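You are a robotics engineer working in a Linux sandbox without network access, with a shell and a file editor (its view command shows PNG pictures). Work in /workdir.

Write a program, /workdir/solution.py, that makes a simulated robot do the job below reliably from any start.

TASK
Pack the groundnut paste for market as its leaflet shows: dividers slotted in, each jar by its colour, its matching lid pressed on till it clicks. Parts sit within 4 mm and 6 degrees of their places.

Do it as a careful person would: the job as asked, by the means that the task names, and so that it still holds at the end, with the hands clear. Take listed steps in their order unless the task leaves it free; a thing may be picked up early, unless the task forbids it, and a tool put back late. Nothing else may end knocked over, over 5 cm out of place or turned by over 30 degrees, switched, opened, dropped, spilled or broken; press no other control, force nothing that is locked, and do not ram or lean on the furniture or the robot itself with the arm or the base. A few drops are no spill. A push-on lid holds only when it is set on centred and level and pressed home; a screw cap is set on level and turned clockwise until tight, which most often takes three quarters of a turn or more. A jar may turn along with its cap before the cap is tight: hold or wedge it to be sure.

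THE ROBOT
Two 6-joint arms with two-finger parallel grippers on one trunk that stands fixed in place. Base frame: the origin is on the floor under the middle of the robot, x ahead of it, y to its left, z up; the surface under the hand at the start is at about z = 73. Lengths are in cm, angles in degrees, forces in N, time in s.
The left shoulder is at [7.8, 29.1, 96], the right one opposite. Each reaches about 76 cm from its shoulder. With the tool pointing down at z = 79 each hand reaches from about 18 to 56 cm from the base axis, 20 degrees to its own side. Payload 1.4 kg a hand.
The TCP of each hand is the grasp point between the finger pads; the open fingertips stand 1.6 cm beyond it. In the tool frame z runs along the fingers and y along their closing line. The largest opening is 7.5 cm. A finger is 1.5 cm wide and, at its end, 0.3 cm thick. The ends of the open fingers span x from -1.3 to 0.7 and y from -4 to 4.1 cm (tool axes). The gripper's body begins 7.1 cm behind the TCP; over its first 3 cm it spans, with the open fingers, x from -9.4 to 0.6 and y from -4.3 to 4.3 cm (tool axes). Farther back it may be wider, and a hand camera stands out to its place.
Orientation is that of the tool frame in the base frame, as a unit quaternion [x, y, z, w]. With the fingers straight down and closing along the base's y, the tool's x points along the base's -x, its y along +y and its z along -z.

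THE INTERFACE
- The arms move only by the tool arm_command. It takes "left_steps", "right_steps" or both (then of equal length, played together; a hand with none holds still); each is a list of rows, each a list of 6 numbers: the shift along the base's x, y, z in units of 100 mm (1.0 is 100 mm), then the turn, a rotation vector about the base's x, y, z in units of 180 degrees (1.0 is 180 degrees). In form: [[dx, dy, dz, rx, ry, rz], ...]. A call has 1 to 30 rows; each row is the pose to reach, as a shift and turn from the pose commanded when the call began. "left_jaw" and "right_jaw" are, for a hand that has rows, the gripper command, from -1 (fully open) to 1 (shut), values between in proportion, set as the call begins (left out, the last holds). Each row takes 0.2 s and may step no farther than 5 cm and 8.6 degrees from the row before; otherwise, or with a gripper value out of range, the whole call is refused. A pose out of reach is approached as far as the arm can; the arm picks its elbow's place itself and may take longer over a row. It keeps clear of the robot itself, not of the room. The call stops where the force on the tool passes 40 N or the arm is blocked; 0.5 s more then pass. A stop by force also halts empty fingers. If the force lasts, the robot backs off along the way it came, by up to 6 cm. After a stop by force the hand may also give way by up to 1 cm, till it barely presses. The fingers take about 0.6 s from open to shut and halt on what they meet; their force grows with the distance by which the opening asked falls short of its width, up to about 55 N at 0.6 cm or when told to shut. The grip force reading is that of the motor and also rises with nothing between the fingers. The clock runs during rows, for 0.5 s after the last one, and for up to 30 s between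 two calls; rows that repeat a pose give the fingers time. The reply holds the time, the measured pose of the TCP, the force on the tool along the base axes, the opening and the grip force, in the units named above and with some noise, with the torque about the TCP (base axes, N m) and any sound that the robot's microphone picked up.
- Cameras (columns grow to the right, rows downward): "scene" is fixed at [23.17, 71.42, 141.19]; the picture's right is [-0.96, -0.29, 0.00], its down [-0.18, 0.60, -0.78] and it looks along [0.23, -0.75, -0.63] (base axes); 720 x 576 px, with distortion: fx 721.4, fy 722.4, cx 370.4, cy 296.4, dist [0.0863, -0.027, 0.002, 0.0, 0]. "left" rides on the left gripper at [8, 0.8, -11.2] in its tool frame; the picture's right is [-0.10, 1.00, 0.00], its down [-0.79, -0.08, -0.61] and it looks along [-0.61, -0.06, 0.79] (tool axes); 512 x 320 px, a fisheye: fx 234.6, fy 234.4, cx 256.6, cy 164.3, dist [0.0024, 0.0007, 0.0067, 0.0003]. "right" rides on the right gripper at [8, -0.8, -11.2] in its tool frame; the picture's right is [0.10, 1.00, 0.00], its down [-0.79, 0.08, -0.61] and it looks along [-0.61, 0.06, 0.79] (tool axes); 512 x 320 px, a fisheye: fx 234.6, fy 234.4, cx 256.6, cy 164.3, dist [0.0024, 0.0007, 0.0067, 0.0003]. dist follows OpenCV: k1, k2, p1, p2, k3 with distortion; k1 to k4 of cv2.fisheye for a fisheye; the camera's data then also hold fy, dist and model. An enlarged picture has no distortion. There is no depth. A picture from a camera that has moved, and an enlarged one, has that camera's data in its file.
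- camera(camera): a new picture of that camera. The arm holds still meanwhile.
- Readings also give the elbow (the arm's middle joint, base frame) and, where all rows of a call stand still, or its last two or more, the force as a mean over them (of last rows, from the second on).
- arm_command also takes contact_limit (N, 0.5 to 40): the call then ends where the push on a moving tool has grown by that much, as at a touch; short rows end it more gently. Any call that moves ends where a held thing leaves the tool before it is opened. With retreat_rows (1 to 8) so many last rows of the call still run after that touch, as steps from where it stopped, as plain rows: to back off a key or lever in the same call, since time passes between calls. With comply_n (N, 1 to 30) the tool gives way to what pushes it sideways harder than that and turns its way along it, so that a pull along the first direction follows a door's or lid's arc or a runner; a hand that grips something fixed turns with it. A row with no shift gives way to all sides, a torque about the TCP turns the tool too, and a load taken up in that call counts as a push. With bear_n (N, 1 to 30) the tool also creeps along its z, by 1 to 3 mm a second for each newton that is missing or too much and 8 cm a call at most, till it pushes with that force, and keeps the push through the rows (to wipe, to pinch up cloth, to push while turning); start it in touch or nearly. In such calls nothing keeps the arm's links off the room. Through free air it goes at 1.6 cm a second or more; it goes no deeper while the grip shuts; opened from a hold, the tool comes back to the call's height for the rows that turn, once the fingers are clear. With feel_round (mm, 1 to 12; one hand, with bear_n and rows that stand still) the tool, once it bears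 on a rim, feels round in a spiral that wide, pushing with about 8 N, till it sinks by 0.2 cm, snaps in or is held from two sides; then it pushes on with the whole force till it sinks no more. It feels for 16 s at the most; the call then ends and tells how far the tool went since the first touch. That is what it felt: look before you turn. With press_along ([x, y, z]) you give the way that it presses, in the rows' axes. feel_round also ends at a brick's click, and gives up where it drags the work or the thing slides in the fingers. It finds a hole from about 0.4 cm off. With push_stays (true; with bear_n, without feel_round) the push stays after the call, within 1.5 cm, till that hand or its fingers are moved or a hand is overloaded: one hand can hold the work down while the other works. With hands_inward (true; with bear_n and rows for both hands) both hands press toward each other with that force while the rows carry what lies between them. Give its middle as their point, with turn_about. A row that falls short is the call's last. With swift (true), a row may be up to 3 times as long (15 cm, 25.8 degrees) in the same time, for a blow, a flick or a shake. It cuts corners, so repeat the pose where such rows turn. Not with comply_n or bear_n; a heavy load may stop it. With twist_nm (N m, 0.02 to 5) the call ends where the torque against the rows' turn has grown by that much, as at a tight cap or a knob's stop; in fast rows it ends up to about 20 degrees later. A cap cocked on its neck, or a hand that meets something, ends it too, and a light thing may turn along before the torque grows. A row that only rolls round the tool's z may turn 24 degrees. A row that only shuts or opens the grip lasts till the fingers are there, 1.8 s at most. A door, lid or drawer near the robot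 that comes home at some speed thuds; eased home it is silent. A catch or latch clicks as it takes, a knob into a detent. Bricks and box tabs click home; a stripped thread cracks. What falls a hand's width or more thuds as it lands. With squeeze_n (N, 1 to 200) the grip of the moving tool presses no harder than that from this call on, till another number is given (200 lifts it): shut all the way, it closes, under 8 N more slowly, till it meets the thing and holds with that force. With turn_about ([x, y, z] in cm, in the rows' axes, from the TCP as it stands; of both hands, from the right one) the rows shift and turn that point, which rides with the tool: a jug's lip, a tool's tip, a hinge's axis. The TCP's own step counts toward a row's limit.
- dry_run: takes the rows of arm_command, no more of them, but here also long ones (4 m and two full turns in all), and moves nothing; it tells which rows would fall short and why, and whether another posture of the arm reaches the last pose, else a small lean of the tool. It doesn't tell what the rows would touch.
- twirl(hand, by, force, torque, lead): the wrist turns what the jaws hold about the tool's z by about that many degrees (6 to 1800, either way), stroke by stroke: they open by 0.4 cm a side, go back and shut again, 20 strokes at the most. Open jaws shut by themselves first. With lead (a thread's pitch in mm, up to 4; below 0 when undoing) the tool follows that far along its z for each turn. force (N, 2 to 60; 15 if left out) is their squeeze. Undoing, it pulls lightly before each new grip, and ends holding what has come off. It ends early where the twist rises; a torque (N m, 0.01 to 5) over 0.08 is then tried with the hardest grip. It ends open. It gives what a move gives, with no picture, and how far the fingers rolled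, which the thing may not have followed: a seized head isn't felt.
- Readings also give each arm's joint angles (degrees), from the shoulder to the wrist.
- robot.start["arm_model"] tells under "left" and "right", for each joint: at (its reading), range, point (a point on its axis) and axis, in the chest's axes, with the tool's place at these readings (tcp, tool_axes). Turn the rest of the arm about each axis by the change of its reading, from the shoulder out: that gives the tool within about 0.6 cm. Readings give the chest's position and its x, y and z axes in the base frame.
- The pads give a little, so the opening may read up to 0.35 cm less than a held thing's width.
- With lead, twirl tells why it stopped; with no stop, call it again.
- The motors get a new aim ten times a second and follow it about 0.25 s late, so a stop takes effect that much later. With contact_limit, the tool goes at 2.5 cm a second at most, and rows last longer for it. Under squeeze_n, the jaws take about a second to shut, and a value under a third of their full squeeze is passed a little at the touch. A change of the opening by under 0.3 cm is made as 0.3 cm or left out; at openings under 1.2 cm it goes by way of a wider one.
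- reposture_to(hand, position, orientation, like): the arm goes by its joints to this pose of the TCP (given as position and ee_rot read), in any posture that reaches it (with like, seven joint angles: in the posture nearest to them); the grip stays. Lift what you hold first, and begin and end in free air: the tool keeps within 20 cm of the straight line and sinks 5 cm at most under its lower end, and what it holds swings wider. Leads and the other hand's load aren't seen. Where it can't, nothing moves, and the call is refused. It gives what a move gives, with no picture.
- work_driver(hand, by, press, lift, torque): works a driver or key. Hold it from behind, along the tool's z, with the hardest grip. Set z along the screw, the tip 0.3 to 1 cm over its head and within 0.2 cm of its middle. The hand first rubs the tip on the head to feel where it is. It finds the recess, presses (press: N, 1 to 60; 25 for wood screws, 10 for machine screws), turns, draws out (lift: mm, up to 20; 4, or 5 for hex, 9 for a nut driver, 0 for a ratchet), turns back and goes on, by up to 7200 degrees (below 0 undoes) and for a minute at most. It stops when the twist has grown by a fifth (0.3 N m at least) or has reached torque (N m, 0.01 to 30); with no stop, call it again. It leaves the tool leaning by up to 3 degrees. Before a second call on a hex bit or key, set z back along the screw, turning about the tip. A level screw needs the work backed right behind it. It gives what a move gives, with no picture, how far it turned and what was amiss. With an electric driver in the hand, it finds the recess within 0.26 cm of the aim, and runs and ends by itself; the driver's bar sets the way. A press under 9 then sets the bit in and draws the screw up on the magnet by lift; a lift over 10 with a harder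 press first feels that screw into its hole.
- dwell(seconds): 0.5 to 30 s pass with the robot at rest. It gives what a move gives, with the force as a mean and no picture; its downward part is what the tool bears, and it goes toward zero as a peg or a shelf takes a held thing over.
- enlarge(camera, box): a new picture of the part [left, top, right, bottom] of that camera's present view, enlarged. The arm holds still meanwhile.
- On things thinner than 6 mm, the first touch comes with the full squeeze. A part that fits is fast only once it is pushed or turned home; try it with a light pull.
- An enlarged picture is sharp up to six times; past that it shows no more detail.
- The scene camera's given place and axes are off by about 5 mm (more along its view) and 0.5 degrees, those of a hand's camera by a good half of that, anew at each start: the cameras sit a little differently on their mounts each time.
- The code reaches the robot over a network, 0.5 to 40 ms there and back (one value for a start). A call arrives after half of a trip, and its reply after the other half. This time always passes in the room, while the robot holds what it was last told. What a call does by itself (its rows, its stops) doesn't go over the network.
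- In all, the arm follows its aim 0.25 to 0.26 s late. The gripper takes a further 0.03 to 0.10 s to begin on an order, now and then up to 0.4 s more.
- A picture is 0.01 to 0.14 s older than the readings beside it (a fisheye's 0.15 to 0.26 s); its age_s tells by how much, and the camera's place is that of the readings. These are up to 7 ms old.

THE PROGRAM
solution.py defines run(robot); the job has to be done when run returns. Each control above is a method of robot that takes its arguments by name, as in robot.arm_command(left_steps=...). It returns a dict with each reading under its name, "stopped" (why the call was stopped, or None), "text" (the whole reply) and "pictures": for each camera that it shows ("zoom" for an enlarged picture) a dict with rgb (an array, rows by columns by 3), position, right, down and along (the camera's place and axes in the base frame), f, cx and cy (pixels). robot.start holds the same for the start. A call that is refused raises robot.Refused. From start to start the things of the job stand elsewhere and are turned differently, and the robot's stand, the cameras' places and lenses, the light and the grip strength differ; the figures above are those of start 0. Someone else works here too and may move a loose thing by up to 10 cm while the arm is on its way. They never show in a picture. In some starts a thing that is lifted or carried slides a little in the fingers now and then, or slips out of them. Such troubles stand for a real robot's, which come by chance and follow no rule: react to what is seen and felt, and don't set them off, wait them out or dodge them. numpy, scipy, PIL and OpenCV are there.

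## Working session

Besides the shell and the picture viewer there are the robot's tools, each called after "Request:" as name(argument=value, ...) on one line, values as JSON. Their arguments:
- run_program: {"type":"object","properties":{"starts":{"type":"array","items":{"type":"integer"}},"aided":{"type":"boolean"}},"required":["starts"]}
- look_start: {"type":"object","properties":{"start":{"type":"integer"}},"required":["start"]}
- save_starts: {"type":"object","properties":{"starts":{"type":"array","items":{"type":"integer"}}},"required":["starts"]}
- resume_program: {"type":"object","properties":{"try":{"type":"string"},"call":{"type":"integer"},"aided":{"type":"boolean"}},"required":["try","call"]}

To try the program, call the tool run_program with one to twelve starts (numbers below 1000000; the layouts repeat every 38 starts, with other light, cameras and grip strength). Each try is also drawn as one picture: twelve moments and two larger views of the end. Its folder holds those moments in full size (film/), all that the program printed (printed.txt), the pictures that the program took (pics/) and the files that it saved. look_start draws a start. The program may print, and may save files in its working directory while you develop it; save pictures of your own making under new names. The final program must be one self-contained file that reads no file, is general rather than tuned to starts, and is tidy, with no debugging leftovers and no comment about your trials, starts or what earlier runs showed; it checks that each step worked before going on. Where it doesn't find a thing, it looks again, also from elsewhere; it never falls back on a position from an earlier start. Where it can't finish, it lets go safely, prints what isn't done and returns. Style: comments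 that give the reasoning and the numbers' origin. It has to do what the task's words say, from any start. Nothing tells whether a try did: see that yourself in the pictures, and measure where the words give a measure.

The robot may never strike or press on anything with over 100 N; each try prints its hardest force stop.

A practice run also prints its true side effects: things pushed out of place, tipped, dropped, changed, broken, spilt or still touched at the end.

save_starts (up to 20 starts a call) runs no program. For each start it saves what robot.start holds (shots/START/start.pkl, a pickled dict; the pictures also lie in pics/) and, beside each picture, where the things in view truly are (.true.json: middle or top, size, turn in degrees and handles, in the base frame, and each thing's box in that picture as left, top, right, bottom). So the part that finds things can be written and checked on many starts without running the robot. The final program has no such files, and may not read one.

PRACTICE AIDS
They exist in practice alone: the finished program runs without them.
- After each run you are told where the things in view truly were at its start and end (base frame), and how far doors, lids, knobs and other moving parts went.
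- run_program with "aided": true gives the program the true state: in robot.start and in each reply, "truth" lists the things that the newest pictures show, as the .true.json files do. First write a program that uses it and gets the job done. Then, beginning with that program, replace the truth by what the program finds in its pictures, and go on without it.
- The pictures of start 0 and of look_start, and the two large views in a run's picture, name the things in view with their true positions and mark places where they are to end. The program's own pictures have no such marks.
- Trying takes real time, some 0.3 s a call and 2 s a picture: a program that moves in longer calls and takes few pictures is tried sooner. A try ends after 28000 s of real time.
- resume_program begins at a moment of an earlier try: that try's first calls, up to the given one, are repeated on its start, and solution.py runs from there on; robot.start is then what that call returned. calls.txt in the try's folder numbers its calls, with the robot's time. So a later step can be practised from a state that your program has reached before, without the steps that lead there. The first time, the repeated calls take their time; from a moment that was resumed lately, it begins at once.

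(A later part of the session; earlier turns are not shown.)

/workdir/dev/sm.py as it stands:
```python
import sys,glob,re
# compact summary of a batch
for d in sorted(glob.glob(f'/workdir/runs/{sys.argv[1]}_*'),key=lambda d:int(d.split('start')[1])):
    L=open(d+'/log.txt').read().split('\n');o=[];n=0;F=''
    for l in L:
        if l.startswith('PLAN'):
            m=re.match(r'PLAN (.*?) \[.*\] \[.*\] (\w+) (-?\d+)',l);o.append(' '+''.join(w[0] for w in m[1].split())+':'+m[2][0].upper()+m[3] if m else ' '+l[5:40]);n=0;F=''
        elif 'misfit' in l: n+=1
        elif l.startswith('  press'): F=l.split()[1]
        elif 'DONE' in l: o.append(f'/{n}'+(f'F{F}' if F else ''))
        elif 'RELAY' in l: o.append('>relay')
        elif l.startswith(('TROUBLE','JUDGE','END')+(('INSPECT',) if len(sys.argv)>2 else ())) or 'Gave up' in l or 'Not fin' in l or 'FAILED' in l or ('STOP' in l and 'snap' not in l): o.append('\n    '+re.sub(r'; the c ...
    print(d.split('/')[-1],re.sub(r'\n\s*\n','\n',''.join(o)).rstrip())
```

Request:
run_program(starts=[354,355,356,357,358,359,360,361,362,363,364,365])

```text
start 354: the program ran to its end; ended at 1610 s after 815 calls; force stops 0; side effects: none; picture: runs/068_start354/film.png
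truly, at the start (base frame, cm): market crate middle [51.5, 11.2, 75.3], turned -89.0 degrees; long divider middle [36.2, 8.5, 75.6], turned -93.0 degrees; short divider middle [27.8, 8.8, 75.6], turned -93.0 degrees; short divider middle [32.0, 8.6, 75.6], turned -93.0 degrees; smooth paste jar middle [60.8, 29.6, 76.1], turned -168.0 degrees; smooth paste jar middle [49.8, 36.2, 76.1], turned -82.0 degrees; smooth paste jar middle [38.0, 28.5, 76.1], turned -88.0 degrees; crunchy paste jar middle [61.4, 39.0, 76.1], turned 52.0 degrees; crunchy paste jar middle [49.7, 27.6, 76.1], turned -84.0 degrees; crunchy paste jar middle [41.5, 37.1, 76.1], turned -62.0 degrees; jar lid middle [64.0, -15.4, 73.8], turned -3.0 degrees; jar lid middle [43.6, -8.3, 73.8], turned -6.0 degrees; jar lid middle [35.1, -19.6, 73.8], turned 72.0 degrees; jar lid middle [63.9, -6.8, 73.8], turned -44.0 degrees; jar lid middle [46.8, -18.9, 73.8], turned -60.0 degrees; jar lid middle [35.2, -7.8, 73.8], turned -109.0 degrees
truly, at the end (base frame, cm): market crate middle [50.6, 11.5, 75.3], turned -89.0 degrees; long divider middle [50.6, 11.6, 75.6], turned -90.0 degrees; short divider middle [50.7, 8.3, 75.6], turned 1.0 degrees; short divider middle [50.6, 14.9, 75.6], turned 1.0 degrees; smooth paste jar middle [47.3, 11.4, 76.9], turned 159.0 degrees; smooth paste jar middle [47.3, 18.1, 76.9], turned -123.0 degrees; smooth paste jar middle [47.4, 5.1, 76.9], turned -124.0 degrees; crunchy paste jar middle [53.9, 5.1, 76.9], turned 7.0 degrees; crunchy paste jar middle [53.9, 18.2, 76.9], turned -128.0 degrees; crunchy paste jar middle [53.9, 11.7, 76.9], turned -85.0 degrees; jar lid middle [47.3, 18.1, 79.6], turned 78.0 degrees; jar lid middle [47.3, 11.4, 79.6], turned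 6.0 degrees; jar lid middle [47.4, 5.1, 79.6], turned 135.0 degrees; jar lid middle [53.9, 11.7, 79.6], turned -44.0 degrees; jar lid middle [53.9, 5.1, 79.6], turned 52.0 degrees; jar lid middle [53.9, 18.2, 79.6], turned -91.0 degrees
The crate is packed.

start 355: the program ran to its end; ended at 2236 s after 1164 calls; force stops 0; side effects: none; picture: runs/068_start355/film.png
truly, at the start (base frame, cm): market crate middle [55.5, 6.7, 75.3], turned -87.0 degrees; long divider middle [41.9, 5.9, 75.6], turned -98.0 degrees; short divider middle [33.6, 7.0, 75.6], turned -98.0 degrees; short divider middle [37.7, 6.5, 75.6], turned -98.0 degrees; smooth paste jar middle [70.3, 8.2, 76.1], turned 66.0 degrees; smooth paste jar middle [67.2, 23.8, 76.1], turned 35.0 degrees; smooth paste jar middle [37.7, 21.8, 76.1], turned -55.0 degrees; crunchy paste jar middle [68.5, 33.0, 76.1], turned 133.0 degrees; crunchy paste jar middle [50.3, 23.1, 76.1], turned -89.0 degrees; crunchy paste jar middle [47.3, 31.7, 76.1], turned 77.0 degrees; jar lid middle [72.5, -25.9, 73.8], turned -154.0 degrees; jar lid middle [55.7, -14.4, 73.8], turned 20.0 degrees; jar lid middle [42.5, -20.2, 73.8], turned 12.0 degrees; jar lid middle [70.0, -7.4, 73.8], turned -32.0 degrees; jar lid middle [59.3, -24.9, 73.8], turned -95.0 degrees; jar lid middle [45.5, -12.2, 73.8], turned -81.0 degrees
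truly, at the end (base frame, cm): market crate middle [54.5, 6.8, 75.3], turned -85.0 degrees; long divider middle [54.6, 6.8, 75.6], turned -85.0 degrees; short divider middle [54.8, 3.5, 75.6], turned 5.0 degrees; short divider middle [54.2, 10.1, 75.6], turned 5.0 degrees; smooth paste jar middle [51.2, 6.4, 76.9], turned 62.0 degrees; smooth paste jar middle [51.9, -0.1, 76.9], turned 11.0 degrees; smooth paste jar middle [50.6, 13.1, 76.9], turned -81.0 degrees; crunchy paste jar middle [58.3, 0.5, 76.9], turned 92.0 degrees; crunchy paste jar middle [57.3, 13.6, 76.9], turned -118.0 degrees; crunchy paste jar middle [57.9, 7.2, 76.9], turned -53.0 degrees; jar lid middle [50.6, 13.1, 79.6], turned -77.0 degrees; jar lid middle [51.2, 6.4, 79.6], turned 49.0 degrees; jar lid middle [51.9, -0.1, 79.6], turned -2.0 degrees; jar lid middle [57.9, 7.2, 79.6], turned 0.0 degrees; jar lid middle [58.3, 0.5, 79.6], turned -71.0 degrees; jar lid middle [57.3, 13.6, 79.6], turned -62.0 degrees
Trouble: the red lid has turned in the fingers.
The crate is packed.

start 356: the program ran to its end; ended at 1648 s after 851 calls; force stops 0; side effects: none; picture: runs/068_start356/film.png
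truly, at the start (base frame, cm): market crate middle [48.9, 12.5, 75.3], turned -89.0 degrees; long divider middle [33.0, 11.1, 75.6], turned -60.0 degrees; short divider middle [25.7, 7.0, 75.6], turned -60.0 degrees; short divider middle [29.3, 9.0, 75.6], turned -60.0 degrees; smooth paste jar middle [53.5, 28.3, 76.1], turned -110.0 degrees; smooth paste jar middle [43.6, 37.9, 76.1], turned 19.0 degrees; smooth paste jar middle [32.8, 29.8, 76.1], turned -137.0 degrees; crunchy paste jar middle [53.2, 37.3, 76.1], turned 28.0 degrees; crunchy paste jar middle [45.3, 29.0, 76.1], turned -86.0 degrees; crunchy paste jar middle [28.7, 40.7, 76.1], turned -117.0 degrees; jar lid middle [58.7, -16.8, 73.8], turned 150.0 degrees; jar lid middle [48.2, -7.3, 73.8], turned -103.0 degrees; jar lid middle [24.7, -5.8, 73.8], turned -5.0 degrees; jar lid middle [59.2, -5.8, 73.8], turned -31.0 degrees; jar lid middle [35.6, -15.8, 73.8], turned -88.0 degrees; jar lid middle [34.9, -7.7, 73.8], turned -101.0 degrees
truly, at the end (base frame, cm): market crate middle [47.3, 13.2, 75.3], turned -91.0 degrees; long divider middle [47.3, 13.2, 75.6], turned -91.0 degrees; short divider middle [47.4, 16.5, 75.6], turned -1.0 degrees; short divider middle [47.2, 10.0, 75.6], turned -2.0 degrees; smooth paste jar middle [43.7, 6.7, 76.9], turned -150.0 degrees; smooth paste jar middle [44.2, 19.8, 76.9], turned -36.0 degrees; smooth paste jar middle [43.9, 13.3, 76.9], turned 174.0 degrees; crunchy paste jar middle [50.8, 19.9, 76.9], turned -12.0 degrees; crunchy paste jar middle [50.7, 13.2, 76.9], turned -104.0 degrees; crunchy paste jar middle [50.6, 6.5, 76.9], turned 106.0 degrees; jar lid middle [43.7, 6.7, 79.6], turned 158.0 degrees; jar lid middle [44.2, 19.8, 79.6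], turned -102.0 degrees; jar lid middle [43.9, 13.3, 79.6], turned 31.0 degrees; jar lid middle [50.6, 6.5, 79.6], turned -38.0 degrees; jar lid middle [50.8, 19.9, 79.6], turned -44.0 degrees; jar lid middle [50.7, 13.2, 79.6], turned -80.0 degrees
The crate is packed.

start 357: the program ran to its end; ended at 2217 s after 1085 calls; force stops 0; side effects: none; picture: runs/068_start357/film.png
truly, at the start (base frame, cm): market crate middle [61.0, -0.6, 75.3], turned 174.0 degrees; long divider middle [41.5, 2.0, 75.6], turned -75.0 degrees; short divider middle [33.4, -0.2, 75.6], turned -75.0 degrees; short divider middle [37.5, 0.9, 75.6], turned -75.0 degrees; smooth paste jar middle [63.2, 16.4, 76.1], turned -128.0 degrees; smooth paste jar middle [53.9, 26.9, 76.1], turned -80.0 degrees; smooth paste jar middle [42.0, 18.5, 76.1], turned -86.0 degrees; crunchy paste jar middle [67.0, 28.1, 76.1], turned -33.0 degrees; crunchy paste jar middle [54.3, 16.0, 76.1], turned -101.0 degrees; crunchy paste jar middle [40.4, 27.0, 76.1], turned -73.0 degrees; jar lid middle [71.4, -28.6, 73.8], turned -129.0 degrees; jar lid middle [54.4, -20.0, 73.8], turned 23.0 degrees; jar lid middle [40.3, -25.1, 73.8], turned 40.0 degrees; jar lid middle [63.3, -19.9, 73.8], turned 12.0 degrees; jar lid middle [54.4, -29.8, 73.8], turned 14.0 degrees; jar lid middle [43.9, -12.6, 73.8], turned -3.0 degrees
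truly, at the end (base frame, cm): market crate middle [56.7, -0.3, 75.3], turned 149.0 degrees; long divider middle [56.7, -0.2, 75.6], turned -31.0 degrees; short divider middle [59.6, -2.0, 75.6], turned -121.0 degrees; short divider middle [53.9, 1.5, 75.6], turned -121.0 degrees; smooth paste jar middle [58.6, 2.5, 76.9], turned -144.0 degrees; smooth paste jar middle [64.1, -0.9, 76.9], turned -175.0 degrees; smooth paste jar middle [52.7, 6.1, 76.9], turned -60.0 degrees; crunchy paste jar middle [60.6, -6.6, 76.9], turned -95.0 degrees; crunchy paste jar middle [49.2, 0.3, 76.9], turned -157.0 degrees; crunchy paste jar middle [55.0, -3.1, 76.9], turned -150.0 degrees; jar lid middle [64.1, -0.9, 79.6], turned -102.0 degrees; jar lid middle [52.7, 6.1, 79.6], turned 70.0 degrees; jar lid middle [58.6, 2.5, 79.6], turned 76.0 degrees; jar lid middle [55.0, -3.1, 79.6], turned 30.0 degrees; jar lid middle [60.6, -6.6, 79.6], turned 126.0 degrees; jar lid middle [49.2, 0.3, 79.6], turned -23.0 degrees
Trouble: the crate is not where it was.
The crate is packed.

start 358: the program ran to its end; ended at 1681 s after 874 calls; force stops 0; side effects: none; picture: runs/068_start358/film.png
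truly, at the start (base frame, cm): market crate middle [47.9, -9.3, 75.3], turned -97.0 degrees; long divider middle [33.2, -9.6, 75.6], turned -84.0 degrees; short divider middle [24.8, -10.5, 75.6], turned -84.0 degrees; short divider middle [29.0, -10.0, 75.6], turned -84.0 degrees; smooth paste jar middle [56.6, 8.8, 76.1], turned -31.0 degrees; smooth paste jar middle [44.1, 15.4, 76.1], turned -178.0 degrees; smooth paste jar middle [31.0, 6.7, 76.1], turned -53.0 degrees; crunchy paste jar middle [55.7, 20.2, 76.1], turned -110.0 degrees; crunchy paste jar middle [48.2, 6.8, 76.1], turned -94.0 degrees; crunchy paste jar middle [29.5, 16.0, 76.1], turned -68.0 degrees; jar lid middle [61.8, -36.5, 73.8], turned -18.0 degrees; jar lid middle [44.6, -25.8, 73.8], turned -5.0 degrees; jar lid middle [30.9, -34.1, 73.8], turned -131.0 degrees; jar lid middle [56.3, -27.4, 73.8], turned 11.0 degrees; jar lid middle [51.1, -35.3, 73.8], turned -7.0 degrees; jar lid middle [33.6, -25.3, 73.8], turned 3.0 degrees
truly, at the end (base frame, cm): market crate middle [47.3, -9.4, 75.3], turned -98.0 degrees; long divider middle [47.4, -9.4, 75.6], turned -98.0 degrees; short divider middle [46.9, -12.7, 75.6], turned 172.0 degrees; short divider middle [47.8, -6.1, 75.6], turned -9.0 degrees; smooth paste jar middle [44.0, -8.9, 76.9], turned -66.0 degrees; smooth paste jar middle [45.0, -2.3, 76.9], turned 151.0 degrees; smooth paste jar middle [43.1, -15.5, 76.9], turned -84.0 degrees; crunchy paste jar middle [51.6, -3.2, 76.9], turned -154.0 degrees; crunchy paste jar middle [50.8, -9.9, 76.9], turned -108.0 degrees; crunchy paste jar middle [49.6, -16.4, 76.9], turned -114.0 degrees; jar lid middle [45.0, -2.4, 79.7], turned 13.0 degrees; jar lid middle [43.1, -15.5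, 79.6], turned -40.0 degrees; jar lid middle [44.0, -8.9, 79.6], turned -83.0 degrees; jar lid middle [51.6, -3.2, 79.6], turned 40.0 degrees; jar lid middle [49.6, -16.4, 79.6], turned 9.0 degrees; jar lid middle [50.8, -9.9, 79.6], turned 17.0 degrees
The crate is packed.

start 359: the program ran to its end; ended at 1854 s after 935 calls; force stops 0; side effects: none; picture: runs/068_start359/film.png
truly, at the start (base frame, cm): market crate middle [46.5, -8.5, 75.3], turned -90.0 degrees; long divider middle [31.2, -6.4, 75.6], turned -62.0 degrees; short divider middle [23.8, -10.4, 75.6], turned -62.0 degrees; short divider middle [27.5, -8.4, 75.6], turned -62.0 degrees; smooth paste jar middle [60.0, 0.9, 76.1], turned 127.0 degrees; smooth paste jar middle [50.9, 19.6, 76.1], turned -75.0 degrees; smooth paste jar middle [34.4, 6.9, 76.1], turned -87.0 degrees; crunchy paste jar middle [58.5, 9.8, 76.1], turned -176.0 degrees; crunchy paste jar middle [48.8, 8.0, 76.1], turned -82.0 degrees; crunchy paste jar middle [24.8, 11.1, 76.1], turned -73.0 degrees; jar lid middle [56.2, -39.0, 73.8], turned -136.0 degrees; jar lid middle [41.6, -24.7, 73.8], turned -94.0 degrees; jar lid middle [29.1, -37.6, 73.8], turned 28.0 degrees; jar lid middle [58.1, -29.3, 73.8], turned 166.0 degrees; jar lid middle [41.1, -37.9, 73.8], turned -31.0 degrees; jar lid middle [27.2, -24.1, 73.8], turned 67.0 degrees
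truly, at the end (base frame, cm): market crate middle [45.3, -9.0, 75.3], turned -90.0 degrees; long divider middle [45.3, -8.9, 75.6], turned -90.0 degrees; short divider middle [45.4, -5.7, 75.6], turned -180.0 degrees; short divider middle [45.4, -12.2, 75.6], turned -180.0 degrees; smooth paste jar middle [41.9, -15.6, 76.9], turned 113.0 degrees; smooth paste jar middle [41.9, -2.5, 76.9], turned -115.0 degrees; smooth paste jar middle [41.9, -8.8, 76.9], turned -112.0 degrees; crunchy paste jar middle [48.7, -2.3, 76.9], turned 153.0 degrees; crunchy paste jar middle [48.7, -15.7, 76.9], turned -78.0 degrees; crunchy paste jar middle [48.6, -8.9, 76.9], turned -56.0 degrees; jar lid middle [41.9, -2.5, 79.6], turned -100.0 degrees; jar lid middle [41.9, -15.6, 79.7], turned -123.0 degrees; jar lid middle [41.9, -8.8, 79.6], turned 156.0 degrees; jar lid middle [48.7, -15.7, 79.6], turned -156.0 degrees; jar lid middle [48.6, -8.9, 79.6], turned 7.0 degrees; jar lid middle [48.7, -2.3, 79.6], turned 87.0 degrees
The crate is packed.

start 360: the program ran to its end; ended at 2429 s after 1278 calls; force stops 0; side effects: none; picture: runs/068_start360/film.png
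truly, at the start (base frame, cm): market crate middle [54.6, 6.5, 75.3], turned -90.0 degrees; long divider middle [42.0, 1.2, 75.6], turned -71.0 degrees; short divider middle [34.1, -1.5, 75.6], turned -71.0 degrees; short divider middle [38.0, -0.2, 75.6], turned -71.0 degrees; smooth paste jar middle [68.3, 9.6, 76.1], turned 159.0 degrees; smooth paste jar middle [54.5, 31.9, 76.1], turned -85.0 degrees; smooth paste jar middle [38.3, 20.9, 76.1], turned -137.0 degrees; crunchy paste jar middle [63.5, 25.6, 76.1], turned -39.0 degrees; crunchy paste jar middle [50.9, 23.3, 76.1], turned -96.0 degrees; crunchy paste jar middle [39.4, 31.2, 76.1], turned 168.0 degrees; jar lid middle [74.8, -23.7, 73.8], turned 113.0 degrees; jar lid middle [68.5, -2.3, 73.8], turned -179.0 degrees; jar lid middle [38.1, -24.4, 73.8], turned -109.0 degrees; jar lid middle [61.7, -12.2, 73.8], turned -149.0 degrees; jar lid middle [58.9, -21.0, 73.8], turned -161.0 degrees; jar lid middle [40.6, -15.7, 73.8], turned 75.0 degrees
truly, at the end (base frame, cm): market crate middle [54.5, 7.6, 75.3], turned -92.0 degrees; long divider middle [54.6, 7.6, 75.6], turned -92.0 degrees; short divider middle [54.7, 10.9, 75.6], turned -2.0 degrees; short divider middle [54.5, 4.3, 75.6], turned -2.0 degrees; smooth paste jar middle [51.0, 1.2, 76.9], turned 144.0 degrees; smooth paste jar middle [51.2, 7.7, 76.9], turned -133.0 degrees; smooth paste jar middle [51.4, 14.1, 76.9], turned -170.0 degrees; crunchy paste jar middle [57.9, 7.4, 76.9], turned -67.0 degrees; crunchy paste jar middle [58.1, 14.2, 76.9], turned -140.0 degrees; crunchy paste jar middle [57.5, 0.8, 76.9], turned 47.0 degrees; jar lid middle [51.4, 14.1, 79.6], turned 179.0 degrees; jar lid middle [51.2, 7.7, 79.6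], turned -154.0 degrees; jar lid middle [51.0, 1.2, 79.6], turned -82.0 degrees; jar lid middle [57.5, 0.8, 79.6], turned -146.0 degrees; jar lid middle [57.9, 7.4, 79.6], turned -114.0 degrees; jar lid middle [58.1, 14.2, 79.6], turned 85.0 degrees
Trouble: the left arm was stopped: stopped in row 5 (left hand): the held thing left the tool; the commanded pose is now the measured one.
The crate is packed.

start 361: the program ran to its end; ended at 1611 s after 814 calls; force stops 0; side effects: none; picture: runs/068_start361/film.png
truly, at the start (base frame, cm): market crate middle [46.5, -8.5, 75.3], turned -90.0 degrees; long divider middle [32.0, -2.3, 75.6], turned -91.0 degrees; short divider middle [23.6, -2.2, 75.6], turned -91.0 degrees; short divider middle [27.8, -2.2, 75.6], turned -91.0 degrees; smooth paste jar middle [61.4, -6.8, 76.1], turned 0.0 degrees; smooth paste jar middle [50.6, 18.9, 76.1], turned 1.0 degrees; smooth paste jar middle [38.2, 7.7, 76.1], turned -165.0 degrees; crunchy paste jar middle [58.9, 9.5, 76.1], turned 1.0 degrees; crunchy paste jar middle [47.2, 11.0, 76.1], turned -7.0 degrees; crunchy paste jar middle [36.8, 18.5, 76.1], turned 179.0 degrees; jar lid middle [61.5, -38.3, 73.8], turned -32.0 degrees; jar lid middle [44.5, -24.6, 73.8], turned 32.0 degrees; jar lid middle [27.8, -30.4, 73.8], turned -98.0 degrees; jar lid middle [56.4, -25.9, 73.8], turned 0.0 degrees; jar lid middle [41.7, -34.5, 73.8], turned 42.0 degrees; jar lid middle [29.4, -17.6, 73.8], turned 29.0 degrees
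truly, at the end (base frame, cm): market crate middle [45.8, -8.2, 75.3], turned -91.0 degrees; long divider middle [45.8, -8.2, 75.6], turned -91.0 degrees; short divider middle [45.9, -4.9, 75.6], turned 179.0 degrees; short divider middle [45.8, -11.5, 75.6], turned 179.0 degrees; smooth paste jar middle [42.4, -14.8, 76.9], turned 23.0 degrees; smooth paste jar middle [42.6, -8.3, 76.9], turned -44.0 degrees; smooth paste jar middle [42.5, -1.5, 76.9], turned -180.0 degrees; crunchy paste jar middle [49.1, -8.2, 76.9], turned -13.0 degrees; crunchy paste jar middle [49.3, -1.7, 76.9], turned -35.0 degrees; crunchy paste jar middle [49.0, -14.7, 76.9], turned 135.0 degrees; jar lid middle [42.4, -14.8, 79.6], turned -31.0 degrees; jar lid middle [42.5, -1.5, 79.6], turned 61.0 degrees; jar lid middle [42.6, -8.3, 79.7], turned -15.0 degrees; jar lid middle [49.1, -8.2, 79.6], turned -45.0 degrees; jar lid middle [49.0, -14.7, 79.6], turned 80.0 degrees; jar lid middle [49.3, -1.7, 79.6], turned 47.0 degrees
The crate is packed.

start 362: the program ran to its end; ended at 1689 s after 832 calls; force stops 0; side effects: none; picture: runs/068_start362/film.png
truly, at the start (base frame, cm): market crate middle [46.5, 6.5, 75.3], turned -90.0 degrees; long divider middle [31.4, 6.9, 75.6], turned -113.0 degrees; short divider middle [23.7, 10.2, 75.6], turned -113.0 degrees; short divider middle [27.5, 8.6, 75.6], turned -113.0 degrees; smooth paste jar middle [59.0, 22.9, 76.1], turned -33.0 degrees; smooth paste jar middle [44.1, 32.3, 76.1], turned -161.0 degrees; smooth paste jar middle [32.1, 26.5, 76.1], turned -31.0 degrees; crunchy paste jar middle [55.5, 31.5, 76.1], turned 107.0 degrees; crunchy paste jar middle [42.0, 24.1, 76.1], turned -94.0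 degrees; crunchy paste jar middle [32.1, 35.9, 76.1], turned -50.0 degrees; jar lid middle [60.5, -19.4, 73.8], turned -82.0 degrees; jar lid middle [47.1, -9.6, 73.8], turned -35.0 degrees; jar lid middle [26.3, -11.9, 73.8], turned 150.0 degrees; jar lid middle [60.0, 4.8, 73.8], turned -158.0 degrees; jar lid middle [40.3, -21.0, 73.8], turned -33.0 degrees; jar lid middle [35.7, -11.4, 73.8], turned -77.0 degrees
truly, at the end (base frame, cm): market crate middle [45.4, 6.4, 75.3], turned -90.0 degrees; long divider middle [45.5, 6.4, 75.6], turned -90.0 degrees; short divider middle [45.4, 9.7, 75.6], turned 0.0 degrees; short divider middle [45.4, 3.2, 75.6], turned -180.0 degrees; smooth paste jar middle [41.9, 13.1, 76.9], turned -73.0 degrees; smooth paste jar middle [42.1, 6.2, 76.9], turned 159.0 degrees; smooth paste jar middle [42.1, -0.3, 76.9], turned -61.0 degrees; crunchy paste jar middle [48.9, -0.2, 76.9], turned 58.0 degrees; crunchy paste jar middle [48.6, 13.1, 76.9], turned -139.0 degrees; crunchy paste jar middle [48.6, 6.2, 76.9], turned -92.0 degrees; jar lid middle [42.1, 6.2, 79.6], turned -39.0 degrees; jar lid middle [42.1, -0.3, 79.6], turned -52.0 degrees; jar lid middle [42.0, 13.0, 79.7], turned 168.0 degrees; jar lid middle [48.6, 13.1, 79.7], turned -173.0 degrees; jar lid middle [48.9, -0.2, 79.6], turned -3.0 degrees; jar lid middle [48.7, 6.2, 79.7], turned -62.0 degrees
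The crate is packed.

start 363: the program ran to its end; ended at 1636 s after 799 calls; force stops 0; side effects: none; picture: runs/068_start363/film.png
truly, at the start (base frame, cm): market crate middle [45.0, 6.1, 75.3], turned -95.0 degrees; long divider middle [33.0, 4.8, 75.6], turned -91.0 degrees; short divider middle [24.6, 5.0, 75.6], turned -91.0 degrees; short divider middle [28.8, 4.9, 75.6], turned -91.0 degrees; smooth paste jar middle [53.7, 22.2, 76.1], turned -169.0 degrees; smooth paste jar middle [44.5, 31.9, 76.1], turned -85.0 degrees; smooth paste jar middle [34.4, 25.7, 76.1], turned -89.0 degrees; crunchy paste jar middle [61.9, 32.2, 76.1], turned -93.0 degrees; crunchy paste jar middle [44.0, 22.3, 76.1], turned -93.0 degrees; crunchy paste jar middle [32.8, 35.2, 76.1], turned 122.0 degrees; jar lid middle [61.0, -23.2, 73.8], turned -16.0 degrees; jar lid middle [44.4, -10.4, 73.8], turned 14.0 degrees; jar lid middle [33.7, -25.1, 73.8], turned 170.0 degrees; jar lid middle [52.3, -9.9, 73.8], turned 2.0 degrees; jar lid middle [47.7, -21.1, 73.8], turned -108.0 degrees; jar lid middle [35.8, -12.8, 73.8], turned -10.0 degrees
truly, at the end (base frame, cm): market crate middle [43.6, 6.5, 75.3], turned -93.0 degrees; long divider middle [43.7, 6.5, 75.6], turned -94.0 degrees; short divider middle [43.4, 3.2, 75.6], turned 177.0 degrees; short divider middle [43.8, 9.9, 75.6], turned -3.0 degrees; smooth paste jar middle [40.8, 13.4, 76.9], turned 161.0 degrees; smooth paste jar middle [40.0, 0.3, 76.9], turned -140.0 degrees; smooth paste jar middle [40.2, 6.6, 76.9], turned -110.0 degrees; crunchy paste jar middle [47.1, 12.8, 76.9], turned -150.0 degrees; crunchy paste jar middle [46.6, -0.4, 76.9], turned -121.0 degrees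; crunchy paste jar middle [46.8, 6.3, 76.9], turned 76.0 degrees; jar lid middle [40.8, 13.4, 79.6], turned 11.0 degrees; jar lid middle [40.2, 6.6, 79.7], turned 15.0 degrees; jar lid middle [40.0, 0.3, 79.6], turned -157.0 degrees; jar lid middle [46.6, -0.4, 79.6], turned 34.0 degrees; jar lid middle [46.8, 6.3, 79.6], turned -68.0 degrees; jar lid middle [47.2, 12.8, 79.7], turned 22.0 degrees
The crate is packed.

start 364: the program ran to its end; ended at 1778 s after 894 calls; force stops 0; side effects: none; picture: runs/068_start364/film.png
truly, at the start (base frame, cm): market crate middle [41.5, -3.5, 75.3], turned -90.0 degrees; long divider middle [26.8, -3.1, 75.6], turned -95.0 degrees; short divider middle [18.4, -2.5, 75.6], turned -95.0 degrees; short divider middle [22.6, -2.8, 75.6], turned -95.0 degrees; smooth paste jar middle [52.3, 13.4, 76.1], turned 12.0 degrees; smooth paste jar middle [41.8, 21.0, 76.1], turned -92.0 degrees; smooth paste jar middle [28.4, 14.3, 76.1], turned -180.0 degrees; crunchy paste jar middle [54.8, 21.4, 76.1], turned -102.0 degrees; crunchy paste jar middle [41.4, 13.6, 76.1], turned -94.0 degrees; crunchy paste jar middle [20.6, 10.8, 76.1], turned -115.0 degrees; jar lid middle [52.7, -26.1, 73.8], turned -122.0 degrees; jar lid middle [42.9, -20.0, 73.8], turned -25.0 degrees; jar lid middle [20.9, -29.0, 73.8], turned 84.0 degrees; jar lid middle [55.8, -5.1, 73.8], turned 108.0 degrees; jar lid middle [35.8, -30.4, 73.8], turned 48.0 degrees; jar lid middle [25.3, -19.3, 73.8], turned -10.0 degrees
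truly, at the end (base frame, cm): market crate middle [42.2, -3.3, 75.3], turned -90.0 degrees; long divider middle [42.2, -3.2, 75.6], turned -89.0 degrees; short divider middle [42.2, 0.1, 75.6], turned -180.0 degrees; short divider middle [42.2, -6.5, 75.6], turned -180.0 degrees; smooth paste jar middle [39.0, -9.9, 76.9], turned -11.0 degrees; smooth paste jar middle [38.9, -3.3, 76.9], turned -136.0 degrees; smooth paste jar middle [38.8, 3.2, 76.9], turned 165.0 degrees; crunchy paste jar middle [45.5, -3.1, 76.9], turned -138.0 degrees; crunchy paste jar middle [45.4, 3.4, 76.9], turned -102.0 degrees; crunchy paste jar middle [45.4, -10.0, 76.9], turned -73.0 degrees; jar lid middle [38.8, 3.2, 79.6], turned -91.0 degrees; jar lid middle [38.9, -3.3, 79.6], turned -39.0 degrees; jar lid middle [39.0, -9.9, 79.6], turned 30.0 degrees; jar lid middle [45.5, -3.1, 79.6], turned 120.0 degrees; jar lid middle [45.4, -10.0, 79.6], turned 106.0 degrees; jar lid middle [45.4, 3.4, 79.6], turned 45.0 degrees
The crate is packed.

start 365: the program ran to its end; ended at 2068 s after 1050 calls; force stops 0; side effects: none; picture: runs/068_start365/film.png
truly, at the start (base frame, cm): market crate middle [51.5, 1.5, 75.3], turned -90.0 degrees; long divider middle [38.9, 1.6, 75.6], turned -86.0 degrees; short divider middle [30.5, 0.9, 75.6], turned -86.0 degrees; short divider middle [34.7, 1.2, 75.6], turned -86.0 degrees; smooth paste jar middle [61.4, 17.0, 76.1], turned -16.0 degrees; smooth paste jar middle [49.2, 26.8, 76.1], turned -90.0 degrees; smooth paste jar middle [37.8, 17.1, 76.1], turned -169.0 degrees; crunchy paste jar middle [61.1, 26.2, 76.1], turned 175.0 degrees; crunchy paste jar middle [49.1, 17.3, 76.1], turned -26.0 degrees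; crunchy paste jar middle [34.9, 26.4, 76.1], turned -74.0 degrees; jar lid middle [60.1, -20.4, 73.8], turned -107.0 degrees; jar lid middle [51.2, -16.3, 73.8], turned -14.0 degrees; jar lid middle [34.6, -25.9, 73.8], turned -93.0 degrees; jar lid middle [63.7, -12.1, 73.8], turned 176.0 degrees; jar lid middle [42.6, -30.3, 73.8], turned 4.0 degrees; jar lid middle [38.0, -14.9, 73.8], turned -97.0 degrees
truly, at the end (base frame, cm): market crate middle [50.4, 2.7, 75.3], turned -96.0 degrees; long divider middle [50.4, 2.7, 75.6], turned -96.0 degrees; short divider middle [50.7, 6.1, 75.6], turned -6.0 degrees; short divider middle [50.1, -0.5, 75.6], turned 174.0 degrees; smooth paste jar middle [47.7, 9.6, 76.9], turned -49.0 degrees; smooth paste jar middle [47.1, 3.0, 76.9], turned -131.0 degrees; smooth paste jar middle [46.3, -3.4, 76.9], turned 164.0 degrees; crunchy paste jar middle [53.6, 2.5, 76.9], turned 126.0 degrees; crunchy paste jar middle [53.2, -4.1, 76.9], turned -39.0 degrees; crunchy paste jar middle [54.3, 9.0, 76.9], turned -135.0 degrees; jar lid middle [47.8, 9.6, 79.7], turned -72.0 degrees; jar lid middle [47.1, 3.0, 79.6], turned 8.0 degrees; jar lid middle [46.3, -3.4, 79.6], turned -140.0 degrees; jar lid middle [53.6, 2.5, 79.6], turned -167.0 degrees; jar lid middle [53.2, -4.1, 79.6], turned 19.0 degrees; jar lid middle [54.3, 9.0, 79.6], turned -76.0 degrees
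Trouble: the left arm was stopped: stopped in row 11 (left hand): the held thing left the tool; the commanded pose is now the measured one.
Trouble: the red lid does not go on its jar.
The crate is packed.
```

```bash
cd /workdir/dev; python3 sm.py 068 | head -100; diff -r src src_bak15 && echo same
```

```text
068_start354  ld:L19/5 sd:L12/5 sd:L12/6 rj:L26/5 rj:L19/5 rj:L19/5 yj:L12/5 yj:L26/5 yj:L19/5 rl:R37/8F20 rl:R41>relay rl:L32/4F20 rl:L19/4F20 yl:R26/8F20 yl:L19/4F20 yl:R37>relay yl:L12/4F20 f:L26/2 f:L19/3 f:L19/2
    END calls 815 clock 1609.8 real 1699 cpu 186
068_start355  ld:L19/7 sd:L26/6 sd:L19/6 f:L53 rj:L41/9 rj:L32/6 rj:L26/5 yj:L37/5 yj:L19/5 f:R49 yj:L19/5 rl:R32/10F20 rl:L26
    TROUBLE the red lid has turned in the fingers enter 2054 hover 2035 lower 2046 look 2011 call 640
    rl:L32/8F20 rl:L26/4F20 yl:R26/4F20 yl:R45>relay yl:R12>relay yl:L26/8F20 yl:L12/4F20 f:L37/1 f:L32/2 f:L26/2 f:L26/4 f:L19/3 f:L19/4 f:L26/3 f:L19/2
    END calls 1164 clock 2235.7 real 2314 cpu 239
068_start356  ld:L12/10 sd:L12/6 sd:L5/6 rj:L26/5 rj:L19/5 rj:L19/5 yj:L19/5 yj:L19/5 yj:L19/5 rl:R32/7F20 rl:L26/4F20 rl:L12/4F20 yl:R26/4F27 yl:L26/4F20 yl:L12/4F20 f:L12/3 f:L12/5 f:L19/3 f:L19/4 f:L12/4
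    END calls 851 clock 1648.1 real 1765 cpu 187
068_start357  sr:L12/0 sc:L19
    TROUBLE the crate is not where it was slide 2326 grip 1802 look 1773 sight_crate 1160 call 68
    sc:L19/0 ld:L19/10 sd:R32/16 sd:R26/6 rj:L12>relay rj:L37>relay rj:R32/5 rj:R26/5 rj:L19/5 yj:L49/5 yj:L32/5 yj:L19/6 rl:R32/4F27 rl:R26/5F20 rl:R19/4F20 yl:R45/9F20 yl:R12>relay yl:R12>relay yl:L32/9F20 yl:L19/4F20 f:R32/3 f:R26/3 f:L32/2 f:L19/2 f:R26/4
    END calls 1085 clock 2217.4 real 2386 cpu 354
068_start358  ld:R12/6 sd:L19/7 sd:R12/6 rj:L26/5 rj:R26/5 rj:R19/5 yj:L19/7 yj:L26/5 yj:R19/5 rl:R19/6F20 rl:R12/4F20 rl:R12/4F20 yl:R26/4F27 yl:R5/4F27 yl:R12/4F20 f:R19/4 f:R19/5 f:R19/5 f:R12/3 f:R19/3 f:R12/2
    END calls 874 clock 1681.3 real 1863 cpu 191
068_start359  ld:R12/6 sd:R12/5 sd:R19/5 rj:R26/5 rj:L26/5 rj:R12/5 yj:L37/6 yj:R12/5 yj:L19/5 rl:R19/4F27 rl:L26/4F20 rl:R19/4F27 yl:R12/4F27 yl:R26/4F20 yl:R12/4F20 f:R19/2 f:R19/4 f:R19/4 f:L19/3 f:R12/5 f:R19/3 f:R19/5
    END calls 935 clock 1853.5 real 1993 cpu 207
068_start360  ld:L19/8 sd:L19/9 sd:L12/6 d:R52/0 d:R60/0 rj:L32/6 rj:L26/6 rj:L26/5 yj:L19/5 yj:L19/5 yj:L49>relay yj:L19
    SOUND/STOP  stopped in row 5 left hand: the held thing left the tool 1064.0 call 549
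    TROUBLE the left arm was stopped: stopped in row 5 left hand: the held thing left the tool travel 1470 glide 982 _p 2928 play 952 call 549
    yj:L19/7 rl:R37/9F20 rl:R19>relay rl:L26/8F20 rl:L26/8F20 yl:R45>relay yl:R41>relay yl:L12/4F20 yl:L19/4F20 yl:R26/4F20 f:L32/2 f:L26/5 f:L26/5 f:L19/2 f:L19/3 f:L26/2 f:L19/2 f:L19/2 f:L19/2 f:L12/3
    END calls 1278 clock 2429.3 real 2505 cpu 278
068_start361  ld:R12/6 sd:R12/5 sd:R12/6 rj:R32/5 rj:L32/5 rj:L26/5 yj:R37/5 yj:R12/5 yj:L19/6 rl:R19/4F20 rl:R12/4F20 rl:L26/8F27 yl:R12/4F27 yl:R26/4F20 yl:R12/4F20 f:R12/2 f:R19/2 f:R19/2 f:L12/3
    END calls 814 clock 1611.0 real 1746 cpu 189
068_start362  ld:L12/5 sd:R19/7 sd:L12/5 rj:L12/5 f:L32 rj:L12/5 rj:L19/5 yj:L26/5 yj:L12/5 yj:L19/5 rl:R19/4F27 rl:L19/4F27 rl:L19/4F27 yl:R12/5F20 yl:L12/4F27 yl:R26/4F20 f:L12/3 f:L19/4 f:R19/2 f:L12/2
    END calls 832 clock 1688.8 real 1819 cpu 194
068_start363  ld:R19/7 sd:L12/6 sd:R12/6 rj:L32/5 rj:L19/5 rj:L19/5 yj:L19/6 yj:L12/5 yj:L19/5 rl:L19/4F27 rl:R26/4F27 rl:R12/4F20 yl:R26/5F27 yl:R12/10F27 yl:R12/4F27 f:R12/2 f:L12/2 f:R12/4
    END calls 799 clock 1636.1 real 1736 cpu 184
068_start364  sr:R12/0 ld:R12/8 sd:R12/6 sd:R12/5 rj:L19/5 rj:R12/5 rj:L19/5 yj:L19/5 yj:R19/5 yj:L19/5 rl:L19/5F20 rl:R12/4F20 rl:R19/4F20 yl:R-22>relay yl:R12/4F27 yl:R12/4F20 yl:R12/4F20 f:R19/3 f:R12/2 f:L12/2 f:L19/2 f:L12/2 f:L19/2 f:L19/2
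    END calls 894 clock 1777.5 real 1925 cpu 202
068_start365  ld:L26/11 sd:R12/19 sd:L12/7 rj:L19/5 rj:L26/5 rj:L12>relay rj:R19/5 yj:L26/5 yj:L12/5 yj:L19
    SOUND/STOP  stopped in row 11 left hand: the held thing left the tool 982.9 call 488
    TROUBLE the left arm was stopped: stopped in row 11 left hand: the held thing left the tool take 1837 ease 997 _p 2928 play 952 call 488
    yj:L19/5 rl:L26/4F20 rl:R32/6F20 rl:R19
    TROUBLE the red lid does not go on its jar <genexpr> 2841 advance 2800 deliver 2737 cap 2219 call 745
    rl:R19/4F27 yl:R26/8F20 yl:R19/4F20 yl:R12/4F20 f:L26/2 f:R19/2 f:L19/5
    END calls 1050 clock 2068.1 real 2244 cpu 228
same
```

```bash
cd /workdir/dev; cat ck.py; cat fin.py; ls /workdir/runs | tail -15
```

```text
"""stdin rows: start  crate x y yaw | long x y | short x y x y | red x y *3 | yellow x y *3"""
import sys,numpy as np
for l in sys.stdin:
    v=[float(x) for x in l.replace('|',' ').split()]
    if not v: continue
    s,c,yaw,P=int(v[0]),np.array(v[1:3]),np.radians(v[3]),np.array(v[4:]).reshape(-1,2)
    Q=(P-c)@np.array([[np.cos(yaw),-np.sin(yaw)],[np.sin(yaw),np.cos(yaw)]])
    seats=[[(0,0)]]+[[(-3.3,0),(3.3,0)]]*2+[[(x,3.3) for x in(-6.6,0,6.6)]]*3+[[(x,-3.3) for x in(-6.6,0,6.6)]]*3
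    flip=[[(x,-y) for x,y in S] for S in seats]
    e=min(([10*min(np.hypot(*(q-p)) for p in S) for q,S in zip(Q,SS)] for SS in (seats,flip)),key=max)
    side='smooth at local '+('+y' if Q[3,1]>0 else '-y')
    print(s,np.round(e,1),'max',round(max(e),1),side)
"""Builds the final solution.py: src without the note(...) statements."""
import ast,glob,sys,py_compile
src=''.join(open(f).read() for f in sorted(glob.glob('/workdir/dev/src/*.py')))
tree=ast.parse(src);drop=set()
for n in ast.walk(tree):
    if isinstance(n,ast.Expr) and isinstance(n.value,ast.Call) and getattr(n.value.func,'id','')=='note':
        drop|=set(range(n.lineno,n.end_lineno+1))
out=''.join(l for i,l in enumerate(src.splitlines(True),1) if i not in drop)
path=sys.argv[1] if len(sys.argv)>1 else '/workdir/solution.py'
open(path,'w').write(out);py_compile.compile(path,doraise=True)
tree=ast.parse(out)
# unused locals, arguments and globals
loads={n.id for n in ast.walk(tree) if isinstance(n,ast.Name) and isinstance(n.ctx,ast.Load)}|{n.attr for n in ast.walk(tree) if isinstance(n,ast.Attribute) and isinstance(n.ctx,ast.Load)}
for f in ast.walk(tree):
    if isinstance(f,(ast.FunctionDef,ast.ClassDef)) and f.name not in loads and not f.name.startswith('__') and f.name!='run': print('unused def',f.name)
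    if isinstance(f,ast.FunctionDef):
        l={n.id for n in ast.walk(f) if isinstance(n,ast.Name) and isinstance(n.ctx,ast.Load)}
        s={n.id for n in ast.walk(f) if isinstance(n,ast.Name) and isinstance(n.ctx,ast.Store)}|{a.arg for a in f.args.args}
        if s-l-{'_','self'}: print('unused in',f.name,s-l-{'_','self'})
    if isinstance(f,ast.Attribute) and isinstance(f.ctx,ast.Store) and f.attr not in loads: print('unused attr',f.attr)
for n in tree.body:
    if isinstance(n,ast.Assign):
        for m in ast.walk(n):
            if isinstance(m,ast.Name) and isinstance(m.ctx,ast.Store) and m.id not in loads: print('unused global',m.id)
print(len(out.splitlines()),'lines; long:',[(i,len(l)) for i,l in enumerate(out.splitlines(),1) if len(l)>130])
assert 'note(' not in out and 'truth' not in out
066_start352
066_start353
067_start348
068_start354
068_start355
068_start356
068_start357
068_start358
068_start359
068_start360
068_start361
068_start362
068_start363
068_start364
068_start365
```

```bash
cd /workdir/dev; grep -n -i -A3 -B25 "does not go on" /workdir/runs/068_start365/log.txt | cut -c1-220 | head -70; ls /workdir/runs/068_start365 | head -20
```

```text
497-     misfit [-0.23  0.23  6.67 -0.23  0.23  6.67] 1.2  721
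498-    [315] crate0 score 0.80 n 452 z 0.4 [0.12 0.06 0.03 0.02 0.   0.05]
499-    [316] held red lid score 0.85 n 43 z 0.3 [ 0.   -0.09  0.   -0.02 -0.01  0.  ]
500-    [317] red jar score 0.39 n 72 z 0.1 [ 0.    0.    0.   -0.01 -0.01  0.  ]
501-     misfit [ 0.05 -0.08  4.2   0.05 -0.08  4.2 ] 0.2  724
502-    [318] crate0 score 0.78 n 426 z 0.4 [ 0.01  0.08 -0.03 -0.04 -0.06  0.01]
503-    [319] held red lid score 0.83 n 39 z 0.2 [0.   0.02 0.   0.   0.01 0.  ]
504-     misfit [ 0.15 -0.2   2.06  0.15 -0.2   2.06] 0.2  727
505-    [320] crate0 score 0.76 n 395 z 0.5 [ 0.01  0.03 -0.1  -0.07 -0.02 -0.08]
506-    [321] held red lid score 0.81 n 45 z 2.1 [ 0.    1.63  0.    0.07 -0.    0.08]
507-     misfit [ 0.35 -0.05  0.73  0.35 -0.05  0.73] 1.1  730
508-    [322] crate0 score 0.78 n 429 z 0.7 [ 0.09  0.08  0.23 -0.02  0.03 -0.06]
509-    [323] held red lid score 0.83 n 45 z 3.1 [0.   1.37 0.   0.15 0.   0.16]
510-    [324] red jar score 0.53 n 98 z 3.3 [ 0.    0.    0.   -0.08 -0.25 -0.01]
511-     misfit [-0.33  0.27  6.67 -0.33  0.27  6.67] 0.3  735
512-    [325] crate0 score 0.76 n 412 z 1.0 [ 0.04  0.01 -0.15  0.11 -0.16  0.02]
513-    [326] held red lid score 0.82 n 45 z 0.6 [ 0.    0.17  0.   -0.03 -0.01  0.02]
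514-    [327] red jar score 0.44 n 75 z 0.5 [ 0.    0.    0.   -0.   -0.04  0.  ]
515-     misfit [-0.27  0.05  4.24 -0.27  0.05  4.24] 0.2  738
516-    [328] crate0 score 0.76 n 408 z 0.2 [-0.01 -0.02 -0.04  0.01  0.02  0.01]
517-    [329] held red lid score 0.69 n 41 z 0.4 [ 0.   -0.21  0.    0.01 -0.01  0.02]
518-     misfit [-0.09  0.18  2.15 -0.09  0.18  2.15] 0.1  741
519-    [330] crate0 score 0.72 n 321 z 0.9 [-0.1  -0.21 -0.24 -0.06  0.07 -0.06]
520-    [331] held red lid score 0.68 n 39 z 0.4 [ 0.    0.02  0.    0.01  0.02 -0.02]
521-     misfit [-0.3   0.72  1.21 -0.3   0.72  1.21] 1.1  744
522:PRINT Trouble: the red lid does not go on its jar.
523:TROUBLE the red lid does not go on its jar [('<genexpr>', 2841), ('advance', 2800), ('deliver', 2737), ('cap', 2219)] call 745
524-    [332] held red lid score 0.79 n 43 z 0.5 [ 0.    0.09  0.   -0.03 -0.01  0.02]
525-  ASIDE 19.2 19 [37.2 10.4]
526-    [333] held red lid score 0.93 n 49 z 0.3 [ 0.    0.13  0.    0.    0.01 -0.  ]
L100.pkl
L1003.pkl
L1006.pkl
L1009.pkl
L1013.pkl
L1016.pkl
L1020.pkl
L1024.pkl
L1028.pkl
L1032.pkl
L1036.pkl
L104.pkl
L1040.pkl
L1044.pkl
L1049.pkl
L108.pkl
L112.pkl
L117.pkl
L120.pkl
L123.pkl
```

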